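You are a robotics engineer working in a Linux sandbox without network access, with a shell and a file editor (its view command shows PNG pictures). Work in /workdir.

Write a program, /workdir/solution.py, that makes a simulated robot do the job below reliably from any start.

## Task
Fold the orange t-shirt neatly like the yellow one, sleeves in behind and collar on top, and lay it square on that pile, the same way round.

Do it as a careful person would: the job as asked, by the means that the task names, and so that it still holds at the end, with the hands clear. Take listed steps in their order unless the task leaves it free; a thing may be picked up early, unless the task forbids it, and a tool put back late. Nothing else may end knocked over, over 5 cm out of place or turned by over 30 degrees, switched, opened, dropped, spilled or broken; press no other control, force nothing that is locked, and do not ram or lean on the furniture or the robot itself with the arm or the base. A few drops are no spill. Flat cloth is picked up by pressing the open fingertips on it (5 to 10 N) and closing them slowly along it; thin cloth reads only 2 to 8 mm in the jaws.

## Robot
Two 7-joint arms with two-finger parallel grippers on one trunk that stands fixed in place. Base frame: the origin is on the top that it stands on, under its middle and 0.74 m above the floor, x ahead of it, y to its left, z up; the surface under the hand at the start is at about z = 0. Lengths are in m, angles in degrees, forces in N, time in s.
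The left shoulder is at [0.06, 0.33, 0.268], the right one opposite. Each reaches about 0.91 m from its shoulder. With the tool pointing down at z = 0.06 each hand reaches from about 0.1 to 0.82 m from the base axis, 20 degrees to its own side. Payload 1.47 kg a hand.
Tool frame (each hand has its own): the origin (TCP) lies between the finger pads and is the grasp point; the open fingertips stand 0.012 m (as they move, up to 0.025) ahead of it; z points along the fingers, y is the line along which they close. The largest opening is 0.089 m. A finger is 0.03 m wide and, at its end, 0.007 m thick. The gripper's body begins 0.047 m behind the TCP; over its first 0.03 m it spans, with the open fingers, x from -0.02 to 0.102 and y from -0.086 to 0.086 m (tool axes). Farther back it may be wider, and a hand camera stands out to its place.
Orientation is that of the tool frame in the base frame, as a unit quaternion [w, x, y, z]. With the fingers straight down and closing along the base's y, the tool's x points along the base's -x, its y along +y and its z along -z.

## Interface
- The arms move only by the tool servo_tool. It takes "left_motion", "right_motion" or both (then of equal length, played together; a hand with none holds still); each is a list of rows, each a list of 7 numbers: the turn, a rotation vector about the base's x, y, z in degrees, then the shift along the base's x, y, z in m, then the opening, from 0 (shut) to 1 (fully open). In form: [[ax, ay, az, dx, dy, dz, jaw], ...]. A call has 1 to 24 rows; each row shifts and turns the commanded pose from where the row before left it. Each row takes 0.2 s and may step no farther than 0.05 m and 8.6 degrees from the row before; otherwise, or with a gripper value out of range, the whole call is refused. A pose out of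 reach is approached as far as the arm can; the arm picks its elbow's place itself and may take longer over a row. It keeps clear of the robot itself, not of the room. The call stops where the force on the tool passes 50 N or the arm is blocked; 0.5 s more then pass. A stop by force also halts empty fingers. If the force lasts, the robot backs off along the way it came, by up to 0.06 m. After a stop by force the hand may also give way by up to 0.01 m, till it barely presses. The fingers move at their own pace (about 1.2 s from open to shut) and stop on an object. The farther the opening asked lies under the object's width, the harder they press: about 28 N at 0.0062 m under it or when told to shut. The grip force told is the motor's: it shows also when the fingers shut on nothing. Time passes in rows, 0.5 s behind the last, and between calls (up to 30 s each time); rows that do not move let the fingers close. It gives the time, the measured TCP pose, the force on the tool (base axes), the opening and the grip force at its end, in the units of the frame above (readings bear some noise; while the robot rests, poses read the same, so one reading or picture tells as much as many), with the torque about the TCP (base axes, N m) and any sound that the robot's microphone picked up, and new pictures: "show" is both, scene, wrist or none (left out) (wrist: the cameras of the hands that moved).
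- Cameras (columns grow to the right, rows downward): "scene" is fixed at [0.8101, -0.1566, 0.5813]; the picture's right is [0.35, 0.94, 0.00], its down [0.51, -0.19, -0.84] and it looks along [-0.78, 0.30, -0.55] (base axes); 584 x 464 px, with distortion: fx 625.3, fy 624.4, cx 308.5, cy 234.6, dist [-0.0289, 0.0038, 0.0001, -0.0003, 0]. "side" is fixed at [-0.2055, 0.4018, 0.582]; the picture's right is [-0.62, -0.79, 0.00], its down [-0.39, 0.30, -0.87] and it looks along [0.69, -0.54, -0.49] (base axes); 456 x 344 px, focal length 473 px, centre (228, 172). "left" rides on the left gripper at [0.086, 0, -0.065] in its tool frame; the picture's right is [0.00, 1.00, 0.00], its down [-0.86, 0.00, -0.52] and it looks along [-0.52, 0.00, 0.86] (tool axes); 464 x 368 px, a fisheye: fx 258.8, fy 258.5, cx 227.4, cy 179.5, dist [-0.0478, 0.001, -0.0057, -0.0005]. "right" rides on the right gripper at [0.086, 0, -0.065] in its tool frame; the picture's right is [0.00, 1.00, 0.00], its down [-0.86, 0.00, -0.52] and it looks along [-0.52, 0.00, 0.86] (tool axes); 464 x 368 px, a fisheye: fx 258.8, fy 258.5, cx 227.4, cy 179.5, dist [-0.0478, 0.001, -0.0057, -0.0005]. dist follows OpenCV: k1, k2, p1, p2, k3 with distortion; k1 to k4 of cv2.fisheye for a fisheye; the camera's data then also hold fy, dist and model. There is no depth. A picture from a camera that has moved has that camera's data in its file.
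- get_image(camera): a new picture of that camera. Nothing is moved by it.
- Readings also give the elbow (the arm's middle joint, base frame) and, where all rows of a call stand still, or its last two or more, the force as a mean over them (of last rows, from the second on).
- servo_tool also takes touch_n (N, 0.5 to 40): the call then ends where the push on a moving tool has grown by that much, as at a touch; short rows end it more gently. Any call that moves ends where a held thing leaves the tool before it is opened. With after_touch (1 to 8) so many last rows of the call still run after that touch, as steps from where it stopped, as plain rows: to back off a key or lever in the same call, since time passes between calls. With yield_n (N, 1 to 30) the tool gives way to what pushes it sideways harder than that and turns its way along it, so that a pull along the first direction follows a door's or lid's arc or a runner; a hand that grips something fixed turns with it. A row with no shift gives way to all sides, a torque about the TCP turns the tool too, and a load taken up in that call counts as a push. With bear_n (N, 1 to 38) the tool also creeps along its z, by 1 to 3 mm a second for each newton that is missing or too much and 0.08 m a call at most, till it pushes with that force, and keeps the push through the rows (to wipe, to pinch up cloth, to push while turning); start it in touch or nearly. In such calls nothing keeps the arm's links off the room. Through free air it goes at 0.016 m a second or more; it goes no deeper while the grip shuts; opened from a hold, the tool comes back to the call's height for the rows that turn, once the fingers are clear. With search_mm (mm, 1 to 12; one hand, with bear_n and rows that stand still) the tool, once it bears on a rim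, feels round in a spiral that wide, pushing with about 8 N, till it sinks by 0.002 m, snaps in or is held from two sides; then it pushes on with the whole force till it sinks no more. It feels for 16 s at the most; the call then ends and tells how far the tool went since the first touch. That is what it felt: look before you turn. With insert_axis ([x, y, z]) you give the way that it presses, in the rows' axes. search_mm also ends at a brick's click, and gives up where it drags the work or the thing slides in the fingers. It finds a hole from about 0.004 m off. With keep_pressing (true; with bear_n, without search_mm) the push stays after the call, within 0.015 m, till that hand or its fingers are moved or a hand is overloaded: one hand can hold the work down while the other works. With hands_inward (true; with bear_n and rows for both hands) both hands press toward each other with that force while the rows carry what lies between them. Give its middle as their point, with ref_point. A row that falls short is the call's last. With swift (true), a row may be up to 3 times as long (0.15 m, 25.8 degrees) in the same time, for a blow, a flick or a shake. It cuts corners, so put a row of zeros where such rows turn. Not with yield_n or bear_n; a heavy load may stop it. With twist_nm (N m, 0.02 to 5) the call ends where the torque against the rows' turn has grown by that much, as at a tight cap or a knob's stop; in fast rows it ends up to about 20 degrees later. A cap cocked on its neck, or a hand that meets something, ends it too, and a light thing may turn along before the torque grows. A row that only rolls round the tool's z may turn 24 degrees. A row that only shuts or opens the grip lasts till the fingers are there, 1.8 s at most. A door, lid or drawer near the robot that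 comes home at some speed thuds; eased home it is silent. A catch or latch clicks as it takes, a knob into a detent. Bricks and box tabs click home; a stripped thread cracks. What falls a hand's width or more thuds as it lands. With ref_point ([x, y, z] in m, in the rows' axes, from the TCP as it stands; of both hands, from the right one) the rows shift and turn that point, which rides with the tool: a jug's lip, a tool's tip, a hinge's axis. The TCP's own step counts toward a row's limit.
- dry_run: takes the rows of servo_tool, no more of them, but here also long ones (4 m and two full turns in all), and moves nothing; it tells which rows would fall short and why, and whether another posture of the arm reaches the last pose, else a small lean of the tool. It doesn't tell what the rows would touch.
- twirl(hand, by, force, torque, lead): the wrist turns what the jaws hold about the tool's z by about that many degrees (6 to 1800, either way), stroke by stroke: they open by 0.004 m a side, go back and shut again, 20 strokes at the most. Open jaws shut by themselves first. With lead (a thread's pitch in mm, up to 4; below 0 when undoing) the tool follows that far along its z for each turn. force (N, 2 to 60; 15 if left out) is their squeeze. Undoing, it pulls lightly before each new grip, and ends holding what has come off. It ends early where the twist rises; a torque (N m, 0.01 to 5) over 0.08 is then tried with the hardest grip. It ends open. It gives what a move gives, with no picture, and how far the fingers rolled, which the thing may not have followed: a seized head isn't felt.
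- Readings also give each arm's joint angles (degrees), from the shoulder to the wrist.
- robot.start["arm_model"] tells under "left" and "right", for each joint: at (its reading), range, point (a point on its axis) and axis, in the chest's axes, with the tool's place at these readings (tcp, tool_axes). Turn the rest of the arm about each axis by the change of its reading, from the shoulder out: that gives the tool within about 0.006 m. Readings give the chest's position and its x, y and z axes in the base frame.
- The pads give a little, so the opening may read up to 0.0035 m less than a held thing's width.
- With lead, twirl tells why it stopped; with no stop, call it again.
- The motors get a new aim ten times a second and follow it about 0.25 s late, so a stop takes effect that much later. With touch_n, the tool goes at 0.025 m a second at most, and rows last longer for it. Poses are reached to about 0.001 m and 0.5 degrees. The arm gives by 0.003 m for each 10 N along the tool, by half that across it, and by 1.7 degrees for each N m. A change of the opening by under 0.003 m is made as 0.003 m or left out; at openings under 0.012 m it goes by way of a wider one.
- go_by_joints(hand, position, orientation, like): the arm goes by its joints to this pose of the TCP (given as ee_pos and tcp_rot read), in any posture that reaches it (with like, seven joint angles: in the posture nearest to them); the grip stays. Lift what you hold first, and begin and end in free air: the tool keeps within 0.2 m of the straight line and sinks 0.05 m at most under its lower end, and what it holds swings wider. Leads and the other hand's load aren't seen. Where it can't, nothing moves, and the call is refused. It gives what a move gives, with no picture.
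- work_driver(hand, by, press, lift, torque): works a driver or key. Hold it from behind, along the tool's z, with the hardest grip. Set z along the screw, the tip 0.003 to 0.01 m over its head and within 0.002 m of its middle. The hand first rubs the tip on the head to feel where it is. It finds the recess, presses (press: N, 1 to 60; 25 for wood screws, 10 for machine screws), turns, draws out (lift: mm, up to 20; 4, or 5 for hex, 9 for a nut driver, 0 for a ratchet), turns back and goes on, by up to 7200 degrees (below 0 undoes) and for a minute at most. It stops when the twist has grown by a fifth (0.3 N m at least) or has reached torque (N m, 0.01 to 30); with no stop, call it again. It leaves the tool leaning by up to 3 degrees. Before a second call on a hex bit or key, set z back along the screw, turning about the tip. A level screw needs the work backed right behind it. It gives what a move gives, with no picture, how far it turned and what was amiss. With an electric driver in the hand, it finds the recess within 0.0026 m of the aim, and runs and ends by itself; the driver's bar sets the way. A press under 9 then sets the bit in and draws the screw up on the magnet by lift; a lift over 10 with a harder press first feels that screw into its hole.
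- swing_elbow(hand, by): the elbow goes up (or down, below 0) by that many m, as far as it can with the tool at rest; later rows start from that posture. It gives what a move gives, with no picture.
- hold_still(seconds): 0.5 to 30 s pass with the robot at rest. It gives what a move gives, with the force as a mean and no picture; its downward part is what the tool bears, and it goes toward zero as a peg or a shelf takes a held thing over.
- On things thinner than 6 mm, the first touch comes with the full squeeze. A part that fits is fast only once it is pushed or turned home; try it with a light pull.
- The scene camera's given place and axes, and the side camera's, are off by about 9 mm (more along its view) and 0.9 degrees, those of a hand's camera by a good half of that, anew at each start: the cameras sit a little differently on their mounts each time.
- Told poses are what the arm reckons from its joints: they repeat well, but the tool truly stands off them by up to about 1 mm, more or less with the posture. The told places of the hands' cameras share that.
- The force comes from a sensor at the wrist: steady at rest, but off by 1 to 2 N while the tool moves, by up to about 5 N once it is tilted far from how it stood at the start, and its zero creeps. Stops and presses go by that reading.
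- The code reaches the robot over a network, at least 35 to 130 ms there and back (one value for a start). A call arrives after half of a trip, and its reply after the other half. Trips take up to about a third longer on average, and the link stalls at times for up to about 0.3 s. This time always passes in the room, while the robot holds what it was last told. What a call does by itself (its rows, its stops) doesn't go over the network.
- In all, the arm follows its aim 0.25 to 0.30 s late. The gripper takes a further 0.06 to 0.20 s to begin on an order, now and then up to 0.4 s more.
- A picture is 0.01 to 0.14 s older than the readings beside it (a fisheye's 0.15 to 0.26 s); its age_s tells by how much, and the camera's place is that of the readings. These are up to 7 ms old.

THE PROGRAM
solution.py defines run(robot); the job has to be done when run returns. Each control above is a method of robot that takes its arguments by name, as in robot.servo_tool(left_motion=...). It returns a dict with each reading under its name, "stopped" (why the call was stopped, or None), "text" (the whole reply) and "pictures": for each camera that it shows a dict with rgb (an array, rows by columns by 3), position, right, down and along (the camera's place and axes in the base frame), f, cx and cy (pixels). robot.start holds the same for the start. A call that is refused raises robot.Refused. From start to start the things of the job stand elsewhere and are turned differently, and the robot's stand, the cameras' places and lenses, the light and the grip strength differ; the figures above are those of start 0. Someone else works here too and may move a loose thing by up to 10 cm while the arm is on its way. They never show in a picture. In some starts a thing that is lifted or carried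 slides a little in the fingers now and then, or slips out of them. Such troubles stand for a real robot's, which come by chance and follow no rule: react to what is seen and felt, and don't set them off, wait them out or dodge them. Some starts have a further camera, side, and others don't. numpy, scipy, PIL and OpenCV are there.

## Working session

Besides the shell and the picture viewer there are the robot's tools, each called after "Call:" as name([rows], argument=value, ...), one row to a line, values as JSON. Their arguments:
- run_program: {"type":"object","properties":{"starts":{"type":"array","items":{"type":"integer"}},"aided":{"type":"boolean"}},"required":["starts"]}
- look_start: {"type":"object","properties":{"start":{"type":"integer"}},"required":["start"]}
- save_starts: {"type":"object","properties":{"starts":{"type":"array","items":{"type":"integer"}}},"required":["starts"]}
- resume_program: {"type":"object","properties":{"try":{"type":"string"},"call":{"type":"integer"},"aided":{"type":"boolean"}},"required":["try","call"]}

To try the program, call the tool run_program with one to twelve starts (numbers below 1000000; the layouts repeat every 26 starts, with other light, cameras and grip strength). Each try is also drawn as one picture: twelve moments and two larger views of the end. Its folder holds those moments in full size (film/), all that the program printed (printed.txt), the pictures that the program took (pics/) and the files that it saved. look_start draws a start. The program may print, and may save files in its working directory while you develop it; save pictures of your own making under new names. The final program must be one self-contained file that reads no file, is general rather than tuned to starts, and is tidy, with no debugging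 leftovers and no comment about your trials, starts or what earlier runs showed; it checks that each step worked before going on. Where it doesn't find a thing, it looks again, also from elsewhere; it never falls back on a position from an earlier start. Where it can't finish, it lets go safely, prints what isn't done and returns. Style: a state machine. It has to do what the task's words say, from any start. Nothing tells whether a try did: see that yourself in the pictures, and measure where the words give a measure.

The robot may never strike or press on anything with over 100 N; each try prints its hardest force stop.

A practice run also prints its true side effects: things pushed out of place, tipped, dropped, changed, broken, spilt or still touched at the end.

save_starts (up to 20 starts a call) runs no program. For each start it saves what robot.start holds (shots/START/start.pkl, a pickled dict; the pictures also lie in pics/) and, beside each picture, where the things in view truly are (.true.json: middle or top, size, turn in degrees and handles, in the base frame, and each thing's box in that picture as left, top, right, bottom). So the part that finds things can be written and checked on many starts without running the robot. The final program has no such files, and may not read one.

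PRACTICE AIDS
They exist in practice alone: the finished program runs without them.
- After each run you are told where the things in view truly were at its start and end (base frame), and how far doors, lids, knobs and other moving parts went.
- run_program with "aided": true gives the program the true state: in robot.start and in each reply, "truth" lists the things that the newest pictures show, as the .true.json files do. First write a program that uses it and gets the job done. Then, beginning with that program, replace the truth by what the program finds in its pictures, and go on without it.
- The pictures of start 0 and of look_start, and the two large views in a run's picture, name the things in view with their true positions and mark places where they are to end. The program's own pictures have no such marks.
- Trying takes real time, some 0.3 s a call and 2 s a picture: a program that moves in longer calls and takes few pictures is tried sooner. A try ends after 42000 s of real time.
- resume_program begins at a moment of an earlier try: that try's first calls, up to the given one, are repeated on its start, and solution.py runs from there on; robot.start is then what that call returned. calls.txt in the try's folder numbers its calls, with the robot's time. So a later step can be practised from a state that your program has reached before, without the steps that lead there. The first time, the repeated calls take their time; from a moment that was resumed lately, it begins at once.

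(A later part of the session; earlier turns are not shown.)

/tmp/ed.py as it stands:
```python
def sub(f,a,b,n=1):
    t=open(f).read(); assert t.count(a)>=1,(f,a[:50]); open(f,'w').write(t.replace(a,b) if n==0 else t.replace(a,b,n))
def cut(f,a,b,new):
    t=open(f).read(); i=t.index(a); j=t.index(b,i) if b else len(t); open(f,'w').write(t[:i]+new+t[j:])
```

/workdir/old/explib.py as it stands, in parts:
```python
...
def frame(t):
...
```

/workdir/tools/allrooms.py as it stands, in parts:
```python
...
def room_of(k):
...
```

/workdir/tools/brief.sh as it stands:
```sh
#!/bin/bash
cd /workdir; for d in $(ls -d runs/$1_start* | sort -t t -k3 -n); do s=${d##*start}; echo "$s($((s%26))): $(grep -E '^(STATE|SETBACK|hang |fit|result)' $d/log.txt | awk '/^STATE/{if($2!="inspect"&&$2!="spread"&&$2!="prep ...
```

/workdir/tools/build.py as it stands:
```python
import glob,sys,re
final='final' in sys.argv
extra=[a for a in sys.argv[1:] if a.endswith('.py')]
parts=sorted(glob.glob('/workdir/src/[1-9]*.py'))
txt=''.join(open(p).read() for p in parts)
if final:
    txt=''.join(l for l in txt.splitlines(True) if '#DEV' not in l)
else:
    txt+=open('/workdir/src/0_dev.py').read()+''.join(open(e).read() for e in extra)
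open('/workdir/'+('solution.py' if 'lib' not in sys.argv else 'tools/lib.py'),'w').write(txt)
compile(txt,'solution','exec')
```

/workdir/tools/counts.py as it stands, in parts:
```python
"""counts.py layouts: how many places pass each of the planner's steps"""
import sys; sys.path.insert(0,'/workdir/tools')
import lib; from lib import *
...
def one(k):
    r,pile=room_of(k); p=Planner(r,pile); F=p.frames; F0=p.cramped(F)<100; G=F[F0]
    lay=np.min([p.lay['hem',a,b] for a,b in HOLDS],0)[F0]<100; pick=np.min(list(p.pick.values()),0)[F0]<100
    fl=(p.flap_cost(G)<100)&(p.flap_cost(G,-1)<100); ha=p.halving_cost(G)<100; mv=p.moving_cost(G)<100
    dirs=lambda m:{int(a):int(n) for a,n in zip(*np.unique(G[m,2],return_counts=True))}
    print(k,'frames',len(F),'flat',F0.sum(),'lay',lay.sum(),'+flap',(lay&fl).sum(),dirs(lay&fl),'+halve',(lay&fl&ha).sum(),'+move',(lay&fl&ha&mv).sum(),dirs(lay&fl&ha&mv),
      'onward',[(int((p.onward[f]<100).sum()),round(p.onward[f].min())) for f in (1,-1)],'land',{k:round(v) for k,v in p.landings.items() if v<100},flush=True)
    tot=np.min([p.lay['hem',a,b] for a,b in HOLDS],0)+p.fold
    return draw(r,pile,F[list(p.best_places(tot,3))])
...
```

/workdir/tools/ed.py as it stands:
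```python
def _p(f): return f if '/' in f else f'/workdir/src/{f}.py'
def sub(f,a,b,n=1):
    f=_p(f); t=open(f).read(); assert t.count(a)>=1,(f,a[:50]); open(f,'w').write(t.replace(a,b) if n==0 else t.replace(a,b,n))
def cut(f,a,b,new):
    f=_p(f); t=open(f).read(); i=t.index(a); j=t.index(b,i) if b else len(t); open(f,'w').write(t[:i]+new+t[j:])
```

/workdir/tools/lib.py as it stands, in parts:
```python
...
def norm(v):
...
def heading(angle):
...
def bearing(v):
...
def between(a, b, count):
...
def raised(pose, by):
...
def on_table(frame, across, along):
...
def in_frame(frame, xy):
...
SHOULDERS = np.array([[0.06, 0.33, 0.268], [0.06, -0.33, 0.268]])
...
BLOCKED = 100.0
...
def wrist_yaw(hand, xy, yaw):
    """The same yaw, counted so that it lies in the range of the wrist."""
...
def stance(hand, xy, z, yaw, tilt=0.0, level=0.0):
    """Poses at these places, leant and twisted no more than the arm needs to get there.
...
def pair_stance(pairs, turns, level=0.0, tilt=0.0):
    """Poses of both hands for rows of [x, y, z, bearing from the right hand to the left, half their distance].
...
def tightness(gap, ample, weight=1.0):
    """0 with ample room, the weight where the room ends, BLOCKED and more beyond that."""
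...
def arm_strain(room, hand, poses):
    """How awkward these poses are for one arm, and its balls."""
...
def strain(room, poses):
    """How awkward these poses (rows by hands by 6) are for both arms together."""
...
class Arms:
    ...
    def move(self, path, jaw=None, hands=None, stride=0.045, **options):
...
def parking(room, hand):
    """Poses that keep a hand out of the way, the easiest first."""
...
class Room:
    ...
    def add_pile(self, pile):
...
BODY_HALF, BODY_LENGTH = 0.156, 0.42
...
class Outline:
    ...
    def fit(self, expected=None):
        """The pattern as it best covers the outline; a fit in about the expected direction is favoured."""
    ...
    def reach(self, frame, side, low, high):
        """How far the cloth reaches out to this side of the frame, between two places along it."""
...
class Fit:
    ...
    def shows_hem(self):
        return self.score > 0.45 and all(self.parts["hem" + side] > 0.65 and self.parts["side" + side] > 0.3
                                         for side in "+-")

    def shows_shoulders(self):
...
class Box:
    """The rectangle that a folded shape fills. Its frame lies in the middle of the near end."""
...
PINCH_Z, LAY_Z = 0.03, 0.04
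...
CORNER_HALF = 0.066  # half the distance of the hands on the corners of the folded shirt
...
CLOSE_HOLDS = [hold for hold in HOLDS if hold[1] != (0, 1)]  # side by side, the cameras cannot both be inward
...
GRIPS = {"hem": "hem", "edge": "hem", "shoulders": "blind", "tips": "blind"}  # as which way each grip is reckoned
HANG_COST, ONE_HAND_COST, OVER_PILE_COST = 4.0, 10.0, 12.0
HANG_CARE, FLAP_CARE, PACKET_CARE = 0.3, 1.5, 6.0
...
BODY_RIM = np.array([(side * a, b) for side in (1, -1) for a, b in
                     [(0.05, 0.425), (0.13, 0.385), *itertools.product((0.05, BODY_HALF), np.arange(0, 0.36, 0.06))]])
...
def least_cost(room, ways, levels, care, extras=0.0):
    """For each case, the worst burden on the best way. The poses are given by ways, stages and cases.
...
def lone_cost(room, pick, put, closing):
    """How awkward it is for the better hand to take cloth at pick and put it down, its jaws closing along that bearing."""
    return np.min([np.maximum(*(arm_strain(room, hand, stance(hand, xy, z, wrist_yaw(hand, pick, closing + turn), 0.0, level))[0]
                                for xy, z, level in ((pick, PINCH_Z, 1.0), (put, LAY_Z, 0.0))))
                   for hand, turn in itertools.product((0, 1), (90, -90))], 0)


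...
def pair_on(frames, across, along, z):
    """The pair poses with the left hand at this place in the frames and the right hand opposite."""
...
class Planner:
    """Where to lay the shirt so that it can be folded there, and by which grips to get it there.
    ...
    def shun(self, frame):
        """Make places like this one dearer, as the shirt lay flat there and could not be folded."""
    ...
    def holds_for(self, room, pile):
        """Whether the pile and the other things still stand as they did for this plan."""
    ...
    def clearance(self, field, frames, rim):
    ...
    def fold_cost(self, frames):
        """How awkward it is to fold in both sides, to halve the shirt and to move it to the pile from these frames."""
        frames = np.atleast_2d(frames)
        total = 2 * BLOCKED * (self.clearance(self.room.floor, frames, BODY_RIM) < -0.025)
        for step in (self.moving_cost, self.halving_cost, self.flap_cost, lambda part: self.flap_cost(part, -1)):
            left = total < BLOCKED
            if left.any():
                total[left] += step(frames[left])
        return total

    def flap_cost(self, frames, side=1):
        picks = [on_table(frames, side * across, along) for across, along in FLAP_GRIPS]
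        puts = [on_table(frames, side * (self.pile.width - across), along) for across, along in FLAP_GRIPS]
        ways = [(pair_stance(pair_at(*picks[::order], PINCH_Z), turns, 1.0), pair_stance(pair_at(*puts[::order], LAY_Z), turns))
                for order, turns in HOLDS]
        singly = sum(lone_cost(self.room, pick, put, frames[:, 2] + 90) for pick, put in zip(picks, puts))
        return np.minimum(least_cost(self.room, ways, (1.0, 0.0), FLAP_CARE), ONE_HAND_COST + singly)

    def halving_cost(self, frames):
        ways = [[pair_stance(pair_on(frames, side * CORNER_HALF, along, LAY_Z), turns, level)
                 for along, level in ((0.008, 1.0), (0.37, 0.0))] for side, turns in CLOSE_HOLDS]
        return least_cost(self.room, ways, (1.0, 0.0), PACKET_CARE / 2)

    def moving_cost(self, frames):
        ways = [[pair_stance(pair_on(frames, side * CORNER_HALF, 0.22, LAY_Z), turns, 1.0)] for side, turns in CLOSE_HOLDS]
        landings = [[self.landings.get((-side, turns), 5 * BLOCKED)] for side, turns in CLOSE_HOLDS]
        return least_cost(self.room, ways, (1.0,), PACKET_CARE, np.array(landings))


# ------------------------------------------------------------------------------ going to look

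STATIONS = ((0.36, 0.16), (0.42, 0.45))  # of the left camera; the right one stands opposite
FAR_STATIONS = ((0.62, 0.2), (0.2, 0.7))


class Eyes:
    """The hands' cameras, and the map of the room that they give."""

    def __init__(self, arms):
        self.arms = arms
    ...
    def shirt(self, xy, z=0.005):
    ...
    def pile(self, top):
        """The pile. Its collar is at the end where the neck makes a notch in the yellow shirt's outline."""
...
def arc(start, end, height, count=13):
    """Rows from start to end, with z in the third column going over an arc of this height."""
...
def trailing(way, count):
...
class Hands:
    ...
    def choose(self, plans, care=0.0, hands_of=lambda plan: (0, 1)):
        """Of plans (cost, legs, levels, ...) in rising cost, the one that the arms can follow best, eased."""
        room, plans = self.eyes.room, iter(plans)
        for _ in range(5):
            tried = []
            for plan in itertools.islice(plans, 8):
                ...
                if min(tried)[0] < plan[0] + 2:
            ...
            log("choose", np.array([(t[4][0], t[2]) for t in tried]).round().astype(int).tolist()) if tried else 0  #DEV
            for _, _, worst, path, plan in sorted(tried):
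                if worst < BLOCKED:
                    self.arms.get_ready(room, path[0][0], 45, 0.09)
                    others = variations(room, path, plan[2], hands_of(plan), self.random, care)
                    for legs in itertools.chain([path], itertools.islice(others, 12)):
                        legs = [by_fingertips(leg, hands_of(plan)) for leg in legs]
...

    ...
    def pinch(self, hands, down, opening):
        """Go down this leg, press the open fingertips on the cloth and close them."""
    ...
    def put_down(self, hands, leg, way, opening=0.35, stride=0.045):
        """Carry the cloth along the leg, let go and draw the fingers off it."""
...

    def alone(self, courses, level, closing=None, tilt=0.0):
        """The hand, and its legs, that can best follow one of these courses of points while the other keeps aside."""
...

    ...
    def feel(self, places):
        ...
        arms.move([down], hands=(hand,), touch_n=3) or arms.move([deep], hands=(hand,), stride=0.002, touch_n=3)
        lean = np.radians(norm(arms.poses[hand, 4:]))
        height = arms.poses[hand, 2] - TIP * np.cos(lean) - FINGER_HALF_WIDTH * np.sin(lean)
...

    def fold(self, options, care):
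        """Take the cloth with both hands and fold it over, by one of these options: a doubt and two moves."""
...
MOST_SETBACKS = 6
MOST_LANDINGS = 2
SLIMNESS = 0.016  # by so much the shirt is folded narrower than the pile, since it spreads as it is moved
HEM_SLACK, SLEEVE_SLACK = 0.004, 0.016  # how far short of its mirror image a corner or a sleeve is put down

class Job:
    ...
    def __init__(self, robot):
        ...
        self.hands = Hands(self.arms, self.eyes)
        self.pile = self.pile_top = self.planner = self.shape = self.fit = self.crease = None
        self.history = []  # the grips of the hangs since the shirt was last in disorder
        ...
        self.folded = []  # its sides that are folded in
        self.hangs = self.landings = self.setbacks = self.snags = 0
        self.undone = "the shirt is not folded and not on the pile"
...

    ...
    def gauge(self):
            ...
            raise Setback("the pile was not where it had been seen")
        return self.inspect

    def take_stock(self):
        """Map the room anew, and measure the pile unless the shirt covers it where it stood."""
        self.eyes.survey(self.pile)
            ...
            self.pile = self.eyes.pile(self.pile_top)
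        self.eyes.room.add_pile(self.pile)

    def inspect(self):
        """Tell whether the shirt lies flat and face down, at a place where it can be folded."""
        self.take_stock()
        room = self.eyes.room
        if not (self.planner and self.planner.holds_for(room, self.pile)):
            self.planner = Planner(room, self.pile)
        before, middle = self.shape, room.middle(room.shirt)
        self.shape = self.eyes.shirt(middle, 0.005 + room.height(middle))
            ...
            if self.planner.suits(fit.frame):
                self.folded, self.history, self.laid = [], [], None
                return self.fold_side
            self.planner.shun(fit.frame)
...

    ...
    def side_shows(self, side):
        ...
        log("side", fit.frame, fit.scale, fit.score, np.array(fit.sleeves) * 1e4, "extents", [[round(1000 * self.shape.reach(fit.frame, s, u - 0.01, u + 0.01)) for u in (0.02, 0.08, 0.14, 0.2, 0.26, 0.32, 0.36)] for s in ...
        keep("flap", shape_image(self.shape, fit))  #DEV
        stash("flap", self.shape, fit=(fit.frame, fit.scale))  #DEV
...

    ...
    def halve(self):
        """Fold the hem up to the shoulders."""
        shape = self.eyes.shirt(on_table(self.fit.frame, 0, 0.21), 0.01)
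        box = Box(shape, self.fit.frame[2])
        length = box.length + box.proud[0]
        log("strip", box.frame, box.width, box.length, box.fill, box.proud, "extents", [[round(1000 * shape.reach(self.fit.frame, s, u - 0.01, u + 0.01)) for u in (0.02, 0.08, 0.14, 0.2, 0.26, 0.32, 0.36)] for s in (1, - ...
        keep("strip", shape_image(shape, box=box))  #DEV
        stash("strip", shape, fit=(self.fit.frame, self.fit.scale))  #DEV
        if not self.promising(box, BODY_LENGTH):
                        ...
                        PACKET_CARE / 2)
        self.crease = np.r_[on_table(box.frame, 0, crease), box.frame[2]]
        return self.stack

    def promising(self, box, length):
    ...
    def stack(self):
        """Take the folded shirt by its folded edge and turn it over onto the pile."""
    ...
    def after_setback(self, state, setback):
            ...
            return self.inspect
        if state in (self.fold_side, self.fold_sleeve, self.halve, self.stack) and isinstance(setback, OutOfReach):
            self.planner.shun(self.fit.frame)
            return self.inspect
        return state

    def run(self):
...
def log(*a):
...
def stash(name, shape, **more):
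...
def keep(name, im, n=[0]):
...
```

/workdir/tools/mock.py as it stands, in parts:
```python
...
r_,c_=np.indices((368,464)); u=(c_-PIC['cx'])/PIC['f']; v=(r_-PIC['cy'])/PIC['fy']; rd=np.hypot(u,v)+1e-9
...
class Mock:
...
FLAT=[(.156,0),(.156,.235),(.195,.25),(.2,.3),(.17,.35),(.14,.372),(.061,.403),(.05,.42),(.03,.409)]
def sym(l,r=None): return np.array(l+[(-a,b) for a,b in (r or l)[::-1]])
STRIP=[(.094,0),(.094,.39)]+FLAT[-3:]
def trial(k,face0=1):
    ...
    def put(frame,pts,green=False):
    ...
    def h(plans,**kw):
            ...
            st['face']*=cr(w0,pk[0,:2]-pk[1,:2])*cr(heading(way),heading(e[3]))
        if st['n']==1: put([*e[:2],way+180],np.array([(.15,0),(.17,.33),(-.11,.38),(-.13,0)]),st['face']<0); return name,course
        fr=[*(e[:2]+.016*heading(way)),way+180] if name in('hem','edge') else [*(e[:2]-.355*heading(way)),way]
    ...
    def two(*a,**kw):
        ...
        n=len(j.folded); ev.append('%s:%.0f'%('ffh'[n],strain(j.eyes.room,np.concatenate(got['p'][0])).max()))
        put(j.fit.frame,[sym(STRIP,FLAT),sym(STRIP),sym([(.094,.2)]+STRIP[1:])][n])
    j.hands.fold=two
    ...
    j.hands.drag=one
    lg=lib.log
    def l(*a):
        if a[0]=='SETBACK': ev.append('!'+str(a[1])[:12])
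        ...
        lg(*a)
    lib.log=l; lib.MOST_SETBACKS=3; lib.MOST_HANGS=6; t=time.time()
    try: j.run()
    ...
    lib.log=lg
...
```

```bash
cd /workdir
cp -r src old/src_025; cat > /tmp/e26.py <<'E'
import sys; sys.path.insert(0,'/workdir/tools')
from ed import *
sub('5_shirt','''        return self.score > 0.45 and all(self.parts["hem" + side] > 0.65 and self.parts["side" + side] > 0.3
                                         for side in "+-")
''','''        least = np.interp(self.score, (0.5, 0.75), (0.65, 0.35))
        return self.score > 0.45 and all(self.parts["hem" + side] > least and self.parts["side" + side] > 0.3 for side in "+-")
''')
sub('6_plan','HANG_COST, ONE_HAND_COST, OVER_PILE_COST = 4.0, 10.0, 12.0','HANG_COST, ONE_HAND_COST, OVER_PILE_COST, TOW_COST = 4.0, 10.0, 12.0, 14.0\nLATTICE = np.array([0.025, 0.025, 15.0])  # the steps between the frames that are weighed\nPACKET_LENGTH = 0.215')
sub('6_plan','''    return np.min([np.maximum(*(arm_strain(room, hand, stance(hand, xy, z, wrist_yaw(hand, pick, closing + turn), 0.0, level))[0]
                                for xy, z, level in ((pick, PINCH_Z, 1.0), (put, LAY_Z, 0.0))))
                   for hand, turn in itertools.product((0, 1), (90, -90))], 0)
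''','''    return np.maximum(lone_strains(room, np.c_[pick, closing], 1.0), lone_strains(room, np.c_[put, closing], 0.0)).min(-1)


def lone_strains(room, frames, level):
    """The strain of either hand, either way round, on the table at these frames, its jaws closing along them."""
    xy, closing = frames[:, :2], frames[:, 2]
    return np.stack([arm_strain(room, hand, stance(hand, xy, LAY_Z - 0.01 * level, wrist_yaw(hand, xy, closing + turn), 0.0, level))[0]
                     for hand, turn in itertools.product((0, 1), (90, -90))], -1)


def roughly(cost_of, frames):
    """The costs of frames; if they are many, those of the nearest points of the lattice."""
    if len(frames) < 200:
        return cost_of(frames)
    cells = np.round(frames / LATTICE)
    cells[:, 2] %= 360 / LATTICE[2]
    cells, back = np.unique(cells, axis=0, return_inverse=True)
    return cost_of(cells * LATTICE)[back.ravel()]


def tow_courses(length):
    """Courses of frames, seen from the first, through which a folded piece follows as its near end is pulled."""
    bends = [*itertools.product((-1, 0, 1), repeat=2), (0.5, 0.5), (-0.5, -0.5)]
    for travel, bend in itertools.product((0.06, 0.12, 0.2, 0.3), bends):
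        turns = np.r_[0, np.cumsum(np.repeat(bend, 4))] / 8 * min(28 * travel / length ** 2, 110)
        pivots = np.r_[[[0, 0]], np.cumsum(heading((turns[1:] + turns[:-1]) / 2), 0)] * -travel / 8
        yield np.c_[pivots + 0.65 * length * (heading(0) - heading(turns)), turns]


def placed(frames, course):
    """A course that is seen from its first frame, begun at each of these frames."""
    frames = frames[:, None]
    return np.dstack([on_table(frames, course[:, 1], course[:, 0]), frames[..., 2] + course[:, 2]])
''')
cut('6_plan','''        total = 2 * BLOCKED''','''    def flap_cost''','''        total = 2 * BLOCKED * (self.clearance(self.room.floor, frames, BODY_RIM) < -0.025)
        for step in (self.flap_cost, lambda part: self.flap_cost(part, -1),
                     lambda part: self.with_tows(part, BODY_LENGTH, self.strip_cost)):
            left = total < BLOCKED
            if left.any():
                total[left] += step(frames[left])
        return total

    def tow_costs(self, frames, length, cost_of):
        """For each course and each frame, the cost of towing a piece of this length and of the rest of the job."""
        rim = np.array(list(itertools.product((-0.085, 0.085), np.linspace(0, length, 5))))
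        costs, ends = [], []
        for course in tow_courses(length):
            rows = placed(frames, course[::2])
            room = self.clearance(self.room.floor, rows.reshape(-1, 3), rim).reshape(len(frames), -1)
            costs.append(TOW_COST + 10 * norm(course[-1, :2]) + abs(np.diff(course[:, 2])).sum() / 40
                         + tightness(room.min(1) - np.minimum(room[:, 0], 0) + 0.004, 0.03, 3))
            ends.append(rows[:, -1])
        costs, ends = np.array(costs), np.array(ends)
        first = np.broadcast_to(lone_strains(self.room, frames, 1.0), (*costs.shape, 4))
        left = (costs < BLOCKED) & (first.min(-1) < BLOCKED)
        costs[~left] += BLOCKED
        if left.any():
            last = roughly(lambda part: lone_strains(self.room, part, 0.0), ends[left])
            costs[left] += np.maximum(first[left], last).min(-1) + roughly(cost_of, ends[left])
        return costs

    def with_tows(self, frames, length, cost_of):
        """The costs of going on with a piece at these frames, after towing it elsewhere if that is better."""
        costs = cost_of(frames)
        dear = costs > 2 * TOW_COST
        if dear.any():
            costs[dear] = np.minimum(costs[dear], self.tow_costs(frames[dear], length, cost_of).min(0))
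        return costs

''')
cut('6_plan','''    def halving_cost''',None,'''    def strip_cost(self, frames):
        """How awkward it is to halve a shirt whose sides are folded in, and then to move it to the pile."""
        ways = [[pair_stance(pair_on(frames, side * CORNER_HALF, along, LAY_Z), turns, level)
                 for along, level in ((0.008, 1.0), (0.37, 0.0))] for side, turns in CLOSE_HOLDS]
        costs = least_cost(self.room, ways, (1.0, 0.0), PACKET_CARE / 2)
        left = costs < BLOCKED
        if left.any():
            creases = np.c_[on_table(frames[left], 0, BODY_LENGTH - PACKET_LENGTH), frames[left, 2]]
            costs[left] += self.with_tows(creases, PACKET_LENGTH, self.packet_cost)
        return costs

    def packet_cost(self, frames):
        """How awkward it is to move the halved shirt to the pile."""
        ways = [[pair_stance(pair_on(frames, side * CORNER_HALF, 0.016, LAY_Z), turns, 1.0)] for side, turns in CLOSE_HOLDS]
        landings = [[self.landings.get((-side, turns), 5 * BLOCKED)] for side, turns in CLOSE_HOLDS]
        return least_cost(self.room, ways, (1.0,), PACKET_CARE, np.array(landings))
''')
# hands
sub('8_hands','''            for _, _, worst, path, plan in sorted(tried):
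''','''            for rank, (_, _, worst, path, plan) in enumerate(sorted(tried)):
''')
sub('8_hands','itertools.islice(others, 12)','itertools.islice(others, 12 * (rank < 2))')
cut('8_hands','''    def alone(''','''        lean = np.radians(norm(arms.poses[hand, 4:]))''','''    def alone(self, courses, level, tilt=0.0):
        """The hand that can best follow one of these courses while the other keeps aside, its legs and that course.

        A course is a cost and rows of points; a fourth column gives the bearing along which the jaws close.
        """
        room, plans = self.eyes.room, []
        for (cost, rows), hand in itertools.product(courses, (0, 1)):
            xy, middle = rows[:, :2], rows[len(rows) // 2]
            if len(middle) > 3:
                yaws = [rows[:, 3] - middle[3] + wrist_yaw(hand, middle[:2], middle[3] + turn) for turn in (90, -90)]
            else:
                yaws = [bearing(xy - SHOULDERS[hand, :2]) + turn for turn in (180, 130, 230)]
            for yaw in yaws:
                twist = stance(hand, xy, rows[:, 2], yaw, tilt, level)[2, 3] - yaw[2]
                poses = stance(hand, xy, rows[:, 2], yaw + twist, tilt, level)
                legs = [np.stack([poses, np.tile(aside, (len(poses), 1))][::1 - 2 * hand], 1)
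                        for aside in parking(room, 1 - hand)]
                costs = [strain(room, leg).max() for leg in legs]
                leg = legs[np.argmin(np.round(costs))]
                plans.append((cost + min(costs) / 20 + abs(twist) / 10, [leg[:3], leg[3:]], [1, level[3:]], rows, hand))
        path, (*_, rows, hand) = self.choose(sorted(plans, key=lambda plan: plan[0]), hands_of=lambda plan: plan[-1:])
        return hand, path, rows

    def drag(self, moves, folding=False):
        """Take the cloth with one hand and carry it over an arc, by one of these moves (start, end, height)."""
        courses = [np.r_[between(raised(start, 0.05), start, 3), arc(start, end, height)] for start, end, height in moves]
        way, count = (moves[0][1] - moves[0][0])[:2], len(courses[0]) - 3
        if folding:
            courses = [np.c_[rows, np.full(len(rows), bearing(way))] for rows in courses]
        hand, (down, over), _ = self.alone([(0, rows) for rows in courses], np.r_[1, 1, 1, np.linspace(1, 0, count)],
                                           np.r_[np.zeros((3, 2)), trailing(way, count)])
        self.pinch((hand,), down, 0.4)
        self.put_down((hand,), over, way, stride=0.03)

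    def tow(self, options, inset, opening):
        """Pull a folded piece by the middle of its near end, along one of these courses of frames; give the last frame."""
        courses = []
        for cost, frames in options:
            rows = np.c_[on_table(frames, 0, inset), np.full(len(frames), PINCH_Z + 0.007), frames[:, 2]]
            courses.append((cost, np.r_[between(raised(rows[0], 0.05), raised(rows[0], -0.005), 3), rows]))
        level = np.r_[1, 1, 1, np.linspace(1, 0, len(options[0][1]))]
        hand, (down, along), rows = self.alone(courses, level)
        log("tow", hand, rows[3], rows[-1])  #DEV
        self.pinch((hand,), down, opening)
        self.put_down((hand,), along, -heading(rows[-1, 3]), stride=0.012)
        return np.r_[rows[-1, :2] - inset * heading(rows[-1, 3]), rows[-1, 3]]

    def feel(self, places):
        """The height of what lies at one of these places, by a light touch of the shut fingertips."""
        arms = self.arms
        hand, (down, _), _ = self.alone([(0, between([*xy, 0.17], [*xy, 0.11], 6)) for xy in places], np.ones(6))
        arms.travel(self.eyes.room, down[0], jaw=0.0)
        deep = down[-1:].copy()
        deep[:, hand, 2] -= 0.11
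        arms.move([down], hands=(hand,), touch_n=3) or arms.move([deep], hands=(hand,), stride=0.002, touch_n=3)
''')
# job
sub('9_job','SLIMNESS = 0.016','SLIMNESS = 0.025')
sub('9_job','HEM_SLACK, SLEEVE_SLACK = 0.004, 0.016','HEM_SLACK, SLEEVE_SLACK = -0.009, 0.009')
sub('9_job','MOST_LANDINGS = 2','MOST_LANDINGS = 2\nMOST_TOWS = 4  # in the course of one folding')
sub('9_job','self.fit = self.crease = None','self.fit = None\n        self.piece = None  # the frame of the partly folded shirt\n        self.tows = []  # the ways to pull it to a better place, and the state to go on with there\n        self.stuck = False  # whether the arms could not go on with it where it lies')
sub('9_job','self.hangs = self.landings =','self.hangs = self.towings = self.landings =')
sub('9_job','''                self.folded, self.history, self.laid = [], [], None
''','''                self.folded, self.history, self.laid, self.towings, self.stuck = [], [], None, 0, False
''')
sub('9_job','''        keep("flap", shape_image''','''        self.piece = fit.frame
        keep("flap", shape_image''')
sub('9_job','''        shape = self.eyes.shirt(on_table(self.fit.frame, 0, 0.21), 0.01)
        box = Box(shape, self.fit.frame[2])''','''        shape = self.eyes.shirt(on_table(self.piece, 0, 0.21), 0.01)
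        box = Box(shape, self.piece[2])''')
sub('9_job','1000 * shape.reach(self.fit.frame, s, u - 0.01, u + 0.01)) for u in (0.02, 0.08, 0.14, 0.2, 0.26, 0.32, 0.36)] for s in (1, -1)])  #DEV\n        keep("strip"','1000 * shape.reach(box.frame, s, u - 0.01, u + 0.01)) for u in (0.02, 0.08, 0.14, 0.2, 0.26, 0.32, 0.36)] for s in (1, -1)])  #DEV\n        keep("strip"')
sub('9_job','stash("strip", shape, fit=(self.fit.frame, self.fit.scale))','stash("strip", shape, frame=box.frame)')
sub('9_job','''            return self.inspect
        crease = length''','''            return self.inspect
        if self.worth_towing(box.frame, BODY_LENGTH, self.planner.strip_cost):
            return self.tow_strip
        crease = length''')
sub('9_job','''        self.crease = np.r_[on_table(box.frame, 0, crease), box.frame[2]]
        return self.stack
''','''        self.piece = np.r_[on_table(box.frame, 0, crease), box.frame[2]]
        return self.stack

    def worth_towing(self, frame, length, cost_of):
        """Whether a partly folded shirt had better be pulled elsewhere; if so, note the best ways."""
        here = BLOCKED if self.stuck else min(cost_of(frame[None])[0], BLOCKED)
        if here < 2 * TOW_COST or self.towings >= MOST_TOWS:
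            return False
        costs, courses = self.planner.tow_costs(frame[None], length, cost_of)[:, 0], list(tow_courses(length))
        self.tows = [(costs[k], placed(frame[None], courses[k])[0]) for k in np.argsort(costs)[:6] if costs[k] < here]
        log("tows", here, np.sort(costs)[:6].round())  #DEV
        return bool(self.tows)

    def tow_strip(self):
        """Pull the shirt by its hem to where both hands can halve it."""
        self.towings += 1
        self.piece, self.stuck = self.hands.tow(self.tows, 0.008, 0.4), False
        return self.halve

    def tow_packet(self):
        """Pull the halved shirt by its folded edge to where both hands can take it to the pile."""
        self.towings += 1
        self.piece, self.stuck = self.hands.tow(self.tows, 0.016, 0.55), False
        return self.stack
''')
sub('9_job','self.crease','self.piece',0)
sub('9_job','''            return self.inspect
        half, plans''','''            return self.inspect
        if self.worth_towing(box.frame, PACKET_LENGTH, self.planner.packet_cost):
            return self.tow_packet
        half, plans''')
sub('9_job','''        self.take_stock()
        shape = self.eyes.shirt(on_table(self.piece, 0, 0.11)''','''        self.take_stock()
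        shape = self.eyes.shirt(on_table(self.piece, 0, 0.11)''')
sub('9_job','''        self.eyes.room.add_pile(self.pile)
''','''        self.eyes.room.add_pile(self.pile)
        if not (self.planner and self.planner.holds_for(self.eyes.room, self.pile)):
            self.planner = Planner(self.eyes.room, self.pile)
''')
sub('9_job','''        if not (self.planner and self.planner.holds_for(room, self.pile)):
            self.planner = Planner(room, self.pile)
''','')
sub('9_job','''        if state in (self.fold_side, self.fold_sleeve, self.halve, self.stack) and isinstance(setback, OutOfReach):
            self.planner.shun(self.fit.frame)
            return self.inspect
        return state
''','''        if state in (self.tow_strip, self.tow_packet):
            return self.halve if state == self.tow_strip else self.stack
        if isinstance(setback, OutOfReach) and state in (self.halve, self.stack) and not self.stuck:
            self.stuck = True
        elif isinstance(setback, OutOfReach) and state in (self.fold_side, self.fold_sleeve, self.halve, self.stack):
            self.planner.shun(self.fit.frame)
            return self.inspect
        return state
''')
sub('9_job','''        self.piece = np.r_[on_table(box.frame, 0, crease), box.frame[2]]
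''','''        self.piece, self.stuck = np.r_[on_table(box.frame, 0, crease), box.frame[2]], False
''')
# tools
M='/workdir/tools/mock.py'
sub(M,"put(j.fit.frame,[sym(STRIP,FLAT),sym(STRIP),sym([(.094,.2)]+STRIP[1:])][n])","put(j.piece,[sym(STRIP,FLAT),sym(STRIP),sym([(.094,.2)]+STRIP[1:])][n])")
sub(M,"    lg=lib.log\n","""    tw=j.hands.tow
    def tow(o,inset,op):
        f=tw(o,inset,op); ev.append('T%.0f'%o[0][0]); a,b=in_frame(o[0][1][0],m.shirt); m.shirt=on_table(f,a,b); return f
    j.hands.tow=tow
    lg=lib.log
""")
sub(M,"lib.MOST_HANGS=6;","lib.MOST_HANGS=6; lib.MOST_LANDINGS=1;")
sub(M,"np.array([(.15,0),(.17,.33),(-.11,.38),(-.13,0)])","np.array([(.15,0),(.17,.36),(-.13,.37),(-.13,0)])")
sub('/workdir/tools/counts.py',"ha=p.halving_cost(G)<100; mv=p.moving_cost(G)<100","ha=mv=p.fold[F0]<100")
sub('/workdir/tools/counts.py',"r,pile=room_of(k); p=Planner(r,pile);","r,pile=room_of(k); import time; t=time.time(); p=Planner(r,pile); t=time.time()-t;")
sub('/workdir/tools/counts.py',"'land',{k:round(v) for k,v in p.landings.items() if v<100}","'%.0fs'%t")
sub('/workdir/tools/counts.py',"dirs(lay&fl),'+halve',(lay&fl&ha).sum(),'+move'","'+rest'")
sub('/workdir/tools/brief.sh','($2=="stack")?"S":$2','($2=="stack")?"S":($2~/^tow/)?"T":$2')
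E
python /tmp/e26.py && python tools/build.py lib && OMP_NUM_THREADS=1 OPENBLAS_NUM_THREADS=1 python tools/counts.py 1 21 22 14 19 5 13 0 | sort -n | cut -c1-330
```

```text
0 frames 2000 flat 2000 lay 1395 +flap 1165 +rest 1123 {0: 65, 15: 62, 30: 55, 45: 47, 60: 45, 75: 39, 90: 50, 105: 40, 120: 20, 135: 18, 150: 35, 165: 48, 180: 56, 195: 38, 210: 36, 225: 40, 240: 46, 255: 70, 270: 56, 285: 48, 300: 49, 315: 51, 330: 51, 345: 58} onward [(1664, 14), (1664, 14)] 33s
1 frames 2000 flat 874 lay 132 +flap 15 +rest 8 {105: 1, 285: 7} onward [(659, 77), (639, 77)] 22s
5 frames 2000 flat 1819 lay 469 +flap 129 +rest 91 {0: 32, 15: 8, 45: 3, 60: 5, 165: 1, 180: 7, 195: 2, 240: 4, 315: 2, 330: 9, 345: 18} onward [(1042, 43), (1042, 43)] 31s
13 frames 2000 flat 1495 lay 373 +flap 160 +rest 132 {0: 25, 15: 19, 30: 8, 45: 5, 75: 1, 90: 10, 105: 11, 120: 5, 135: 1, 150: 1, 165: 2, 180: 6, 195: 4, 300: 5, 315: 5, 330: 9, 345: 15} onward [(1218, 25), (1218, 25)] 28s
14 frames 2000 flat 73 lay 13 +flap 1 +rest 0 {} onward [(0, 142), (0, 142)] 22s
19 frames 2000 flat 263 lay 109 +flap 23 +rest 22 {60: 1, 75: 1, 270: 1, 285: 6, 300: 12, 315: 1} onward [(1077, 39), (1077, 39)] 24s
21 frames 2000 flat 1679 lay 198 +flap 38 +rest 8 {15: 5, 30: 1, 345: 2} onward [(307, 86), (143, 89)] 23s
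22 frames 2000 flat 1259 lay 85 +flap 43 +rest 0 {} onward [(0, 143), (0, 146)] 18s
```

```bash
cd /workdir; ls; wc -l src/*
```

```text
old
pics
runs
shots
solution.py
src
start0
tools
view
    64 src/0_dev.py
    86 src/1_geometry.py
   224 src/2_model.py
   210 src/3_arms.py
   177 src/4_sight.py
   205 src/5_shirt.py
   286 src/6_plan.py
    98 src/7_eyes.py
   235 src/8_hands.py
   339 src/9_job.py
  1924 total
```

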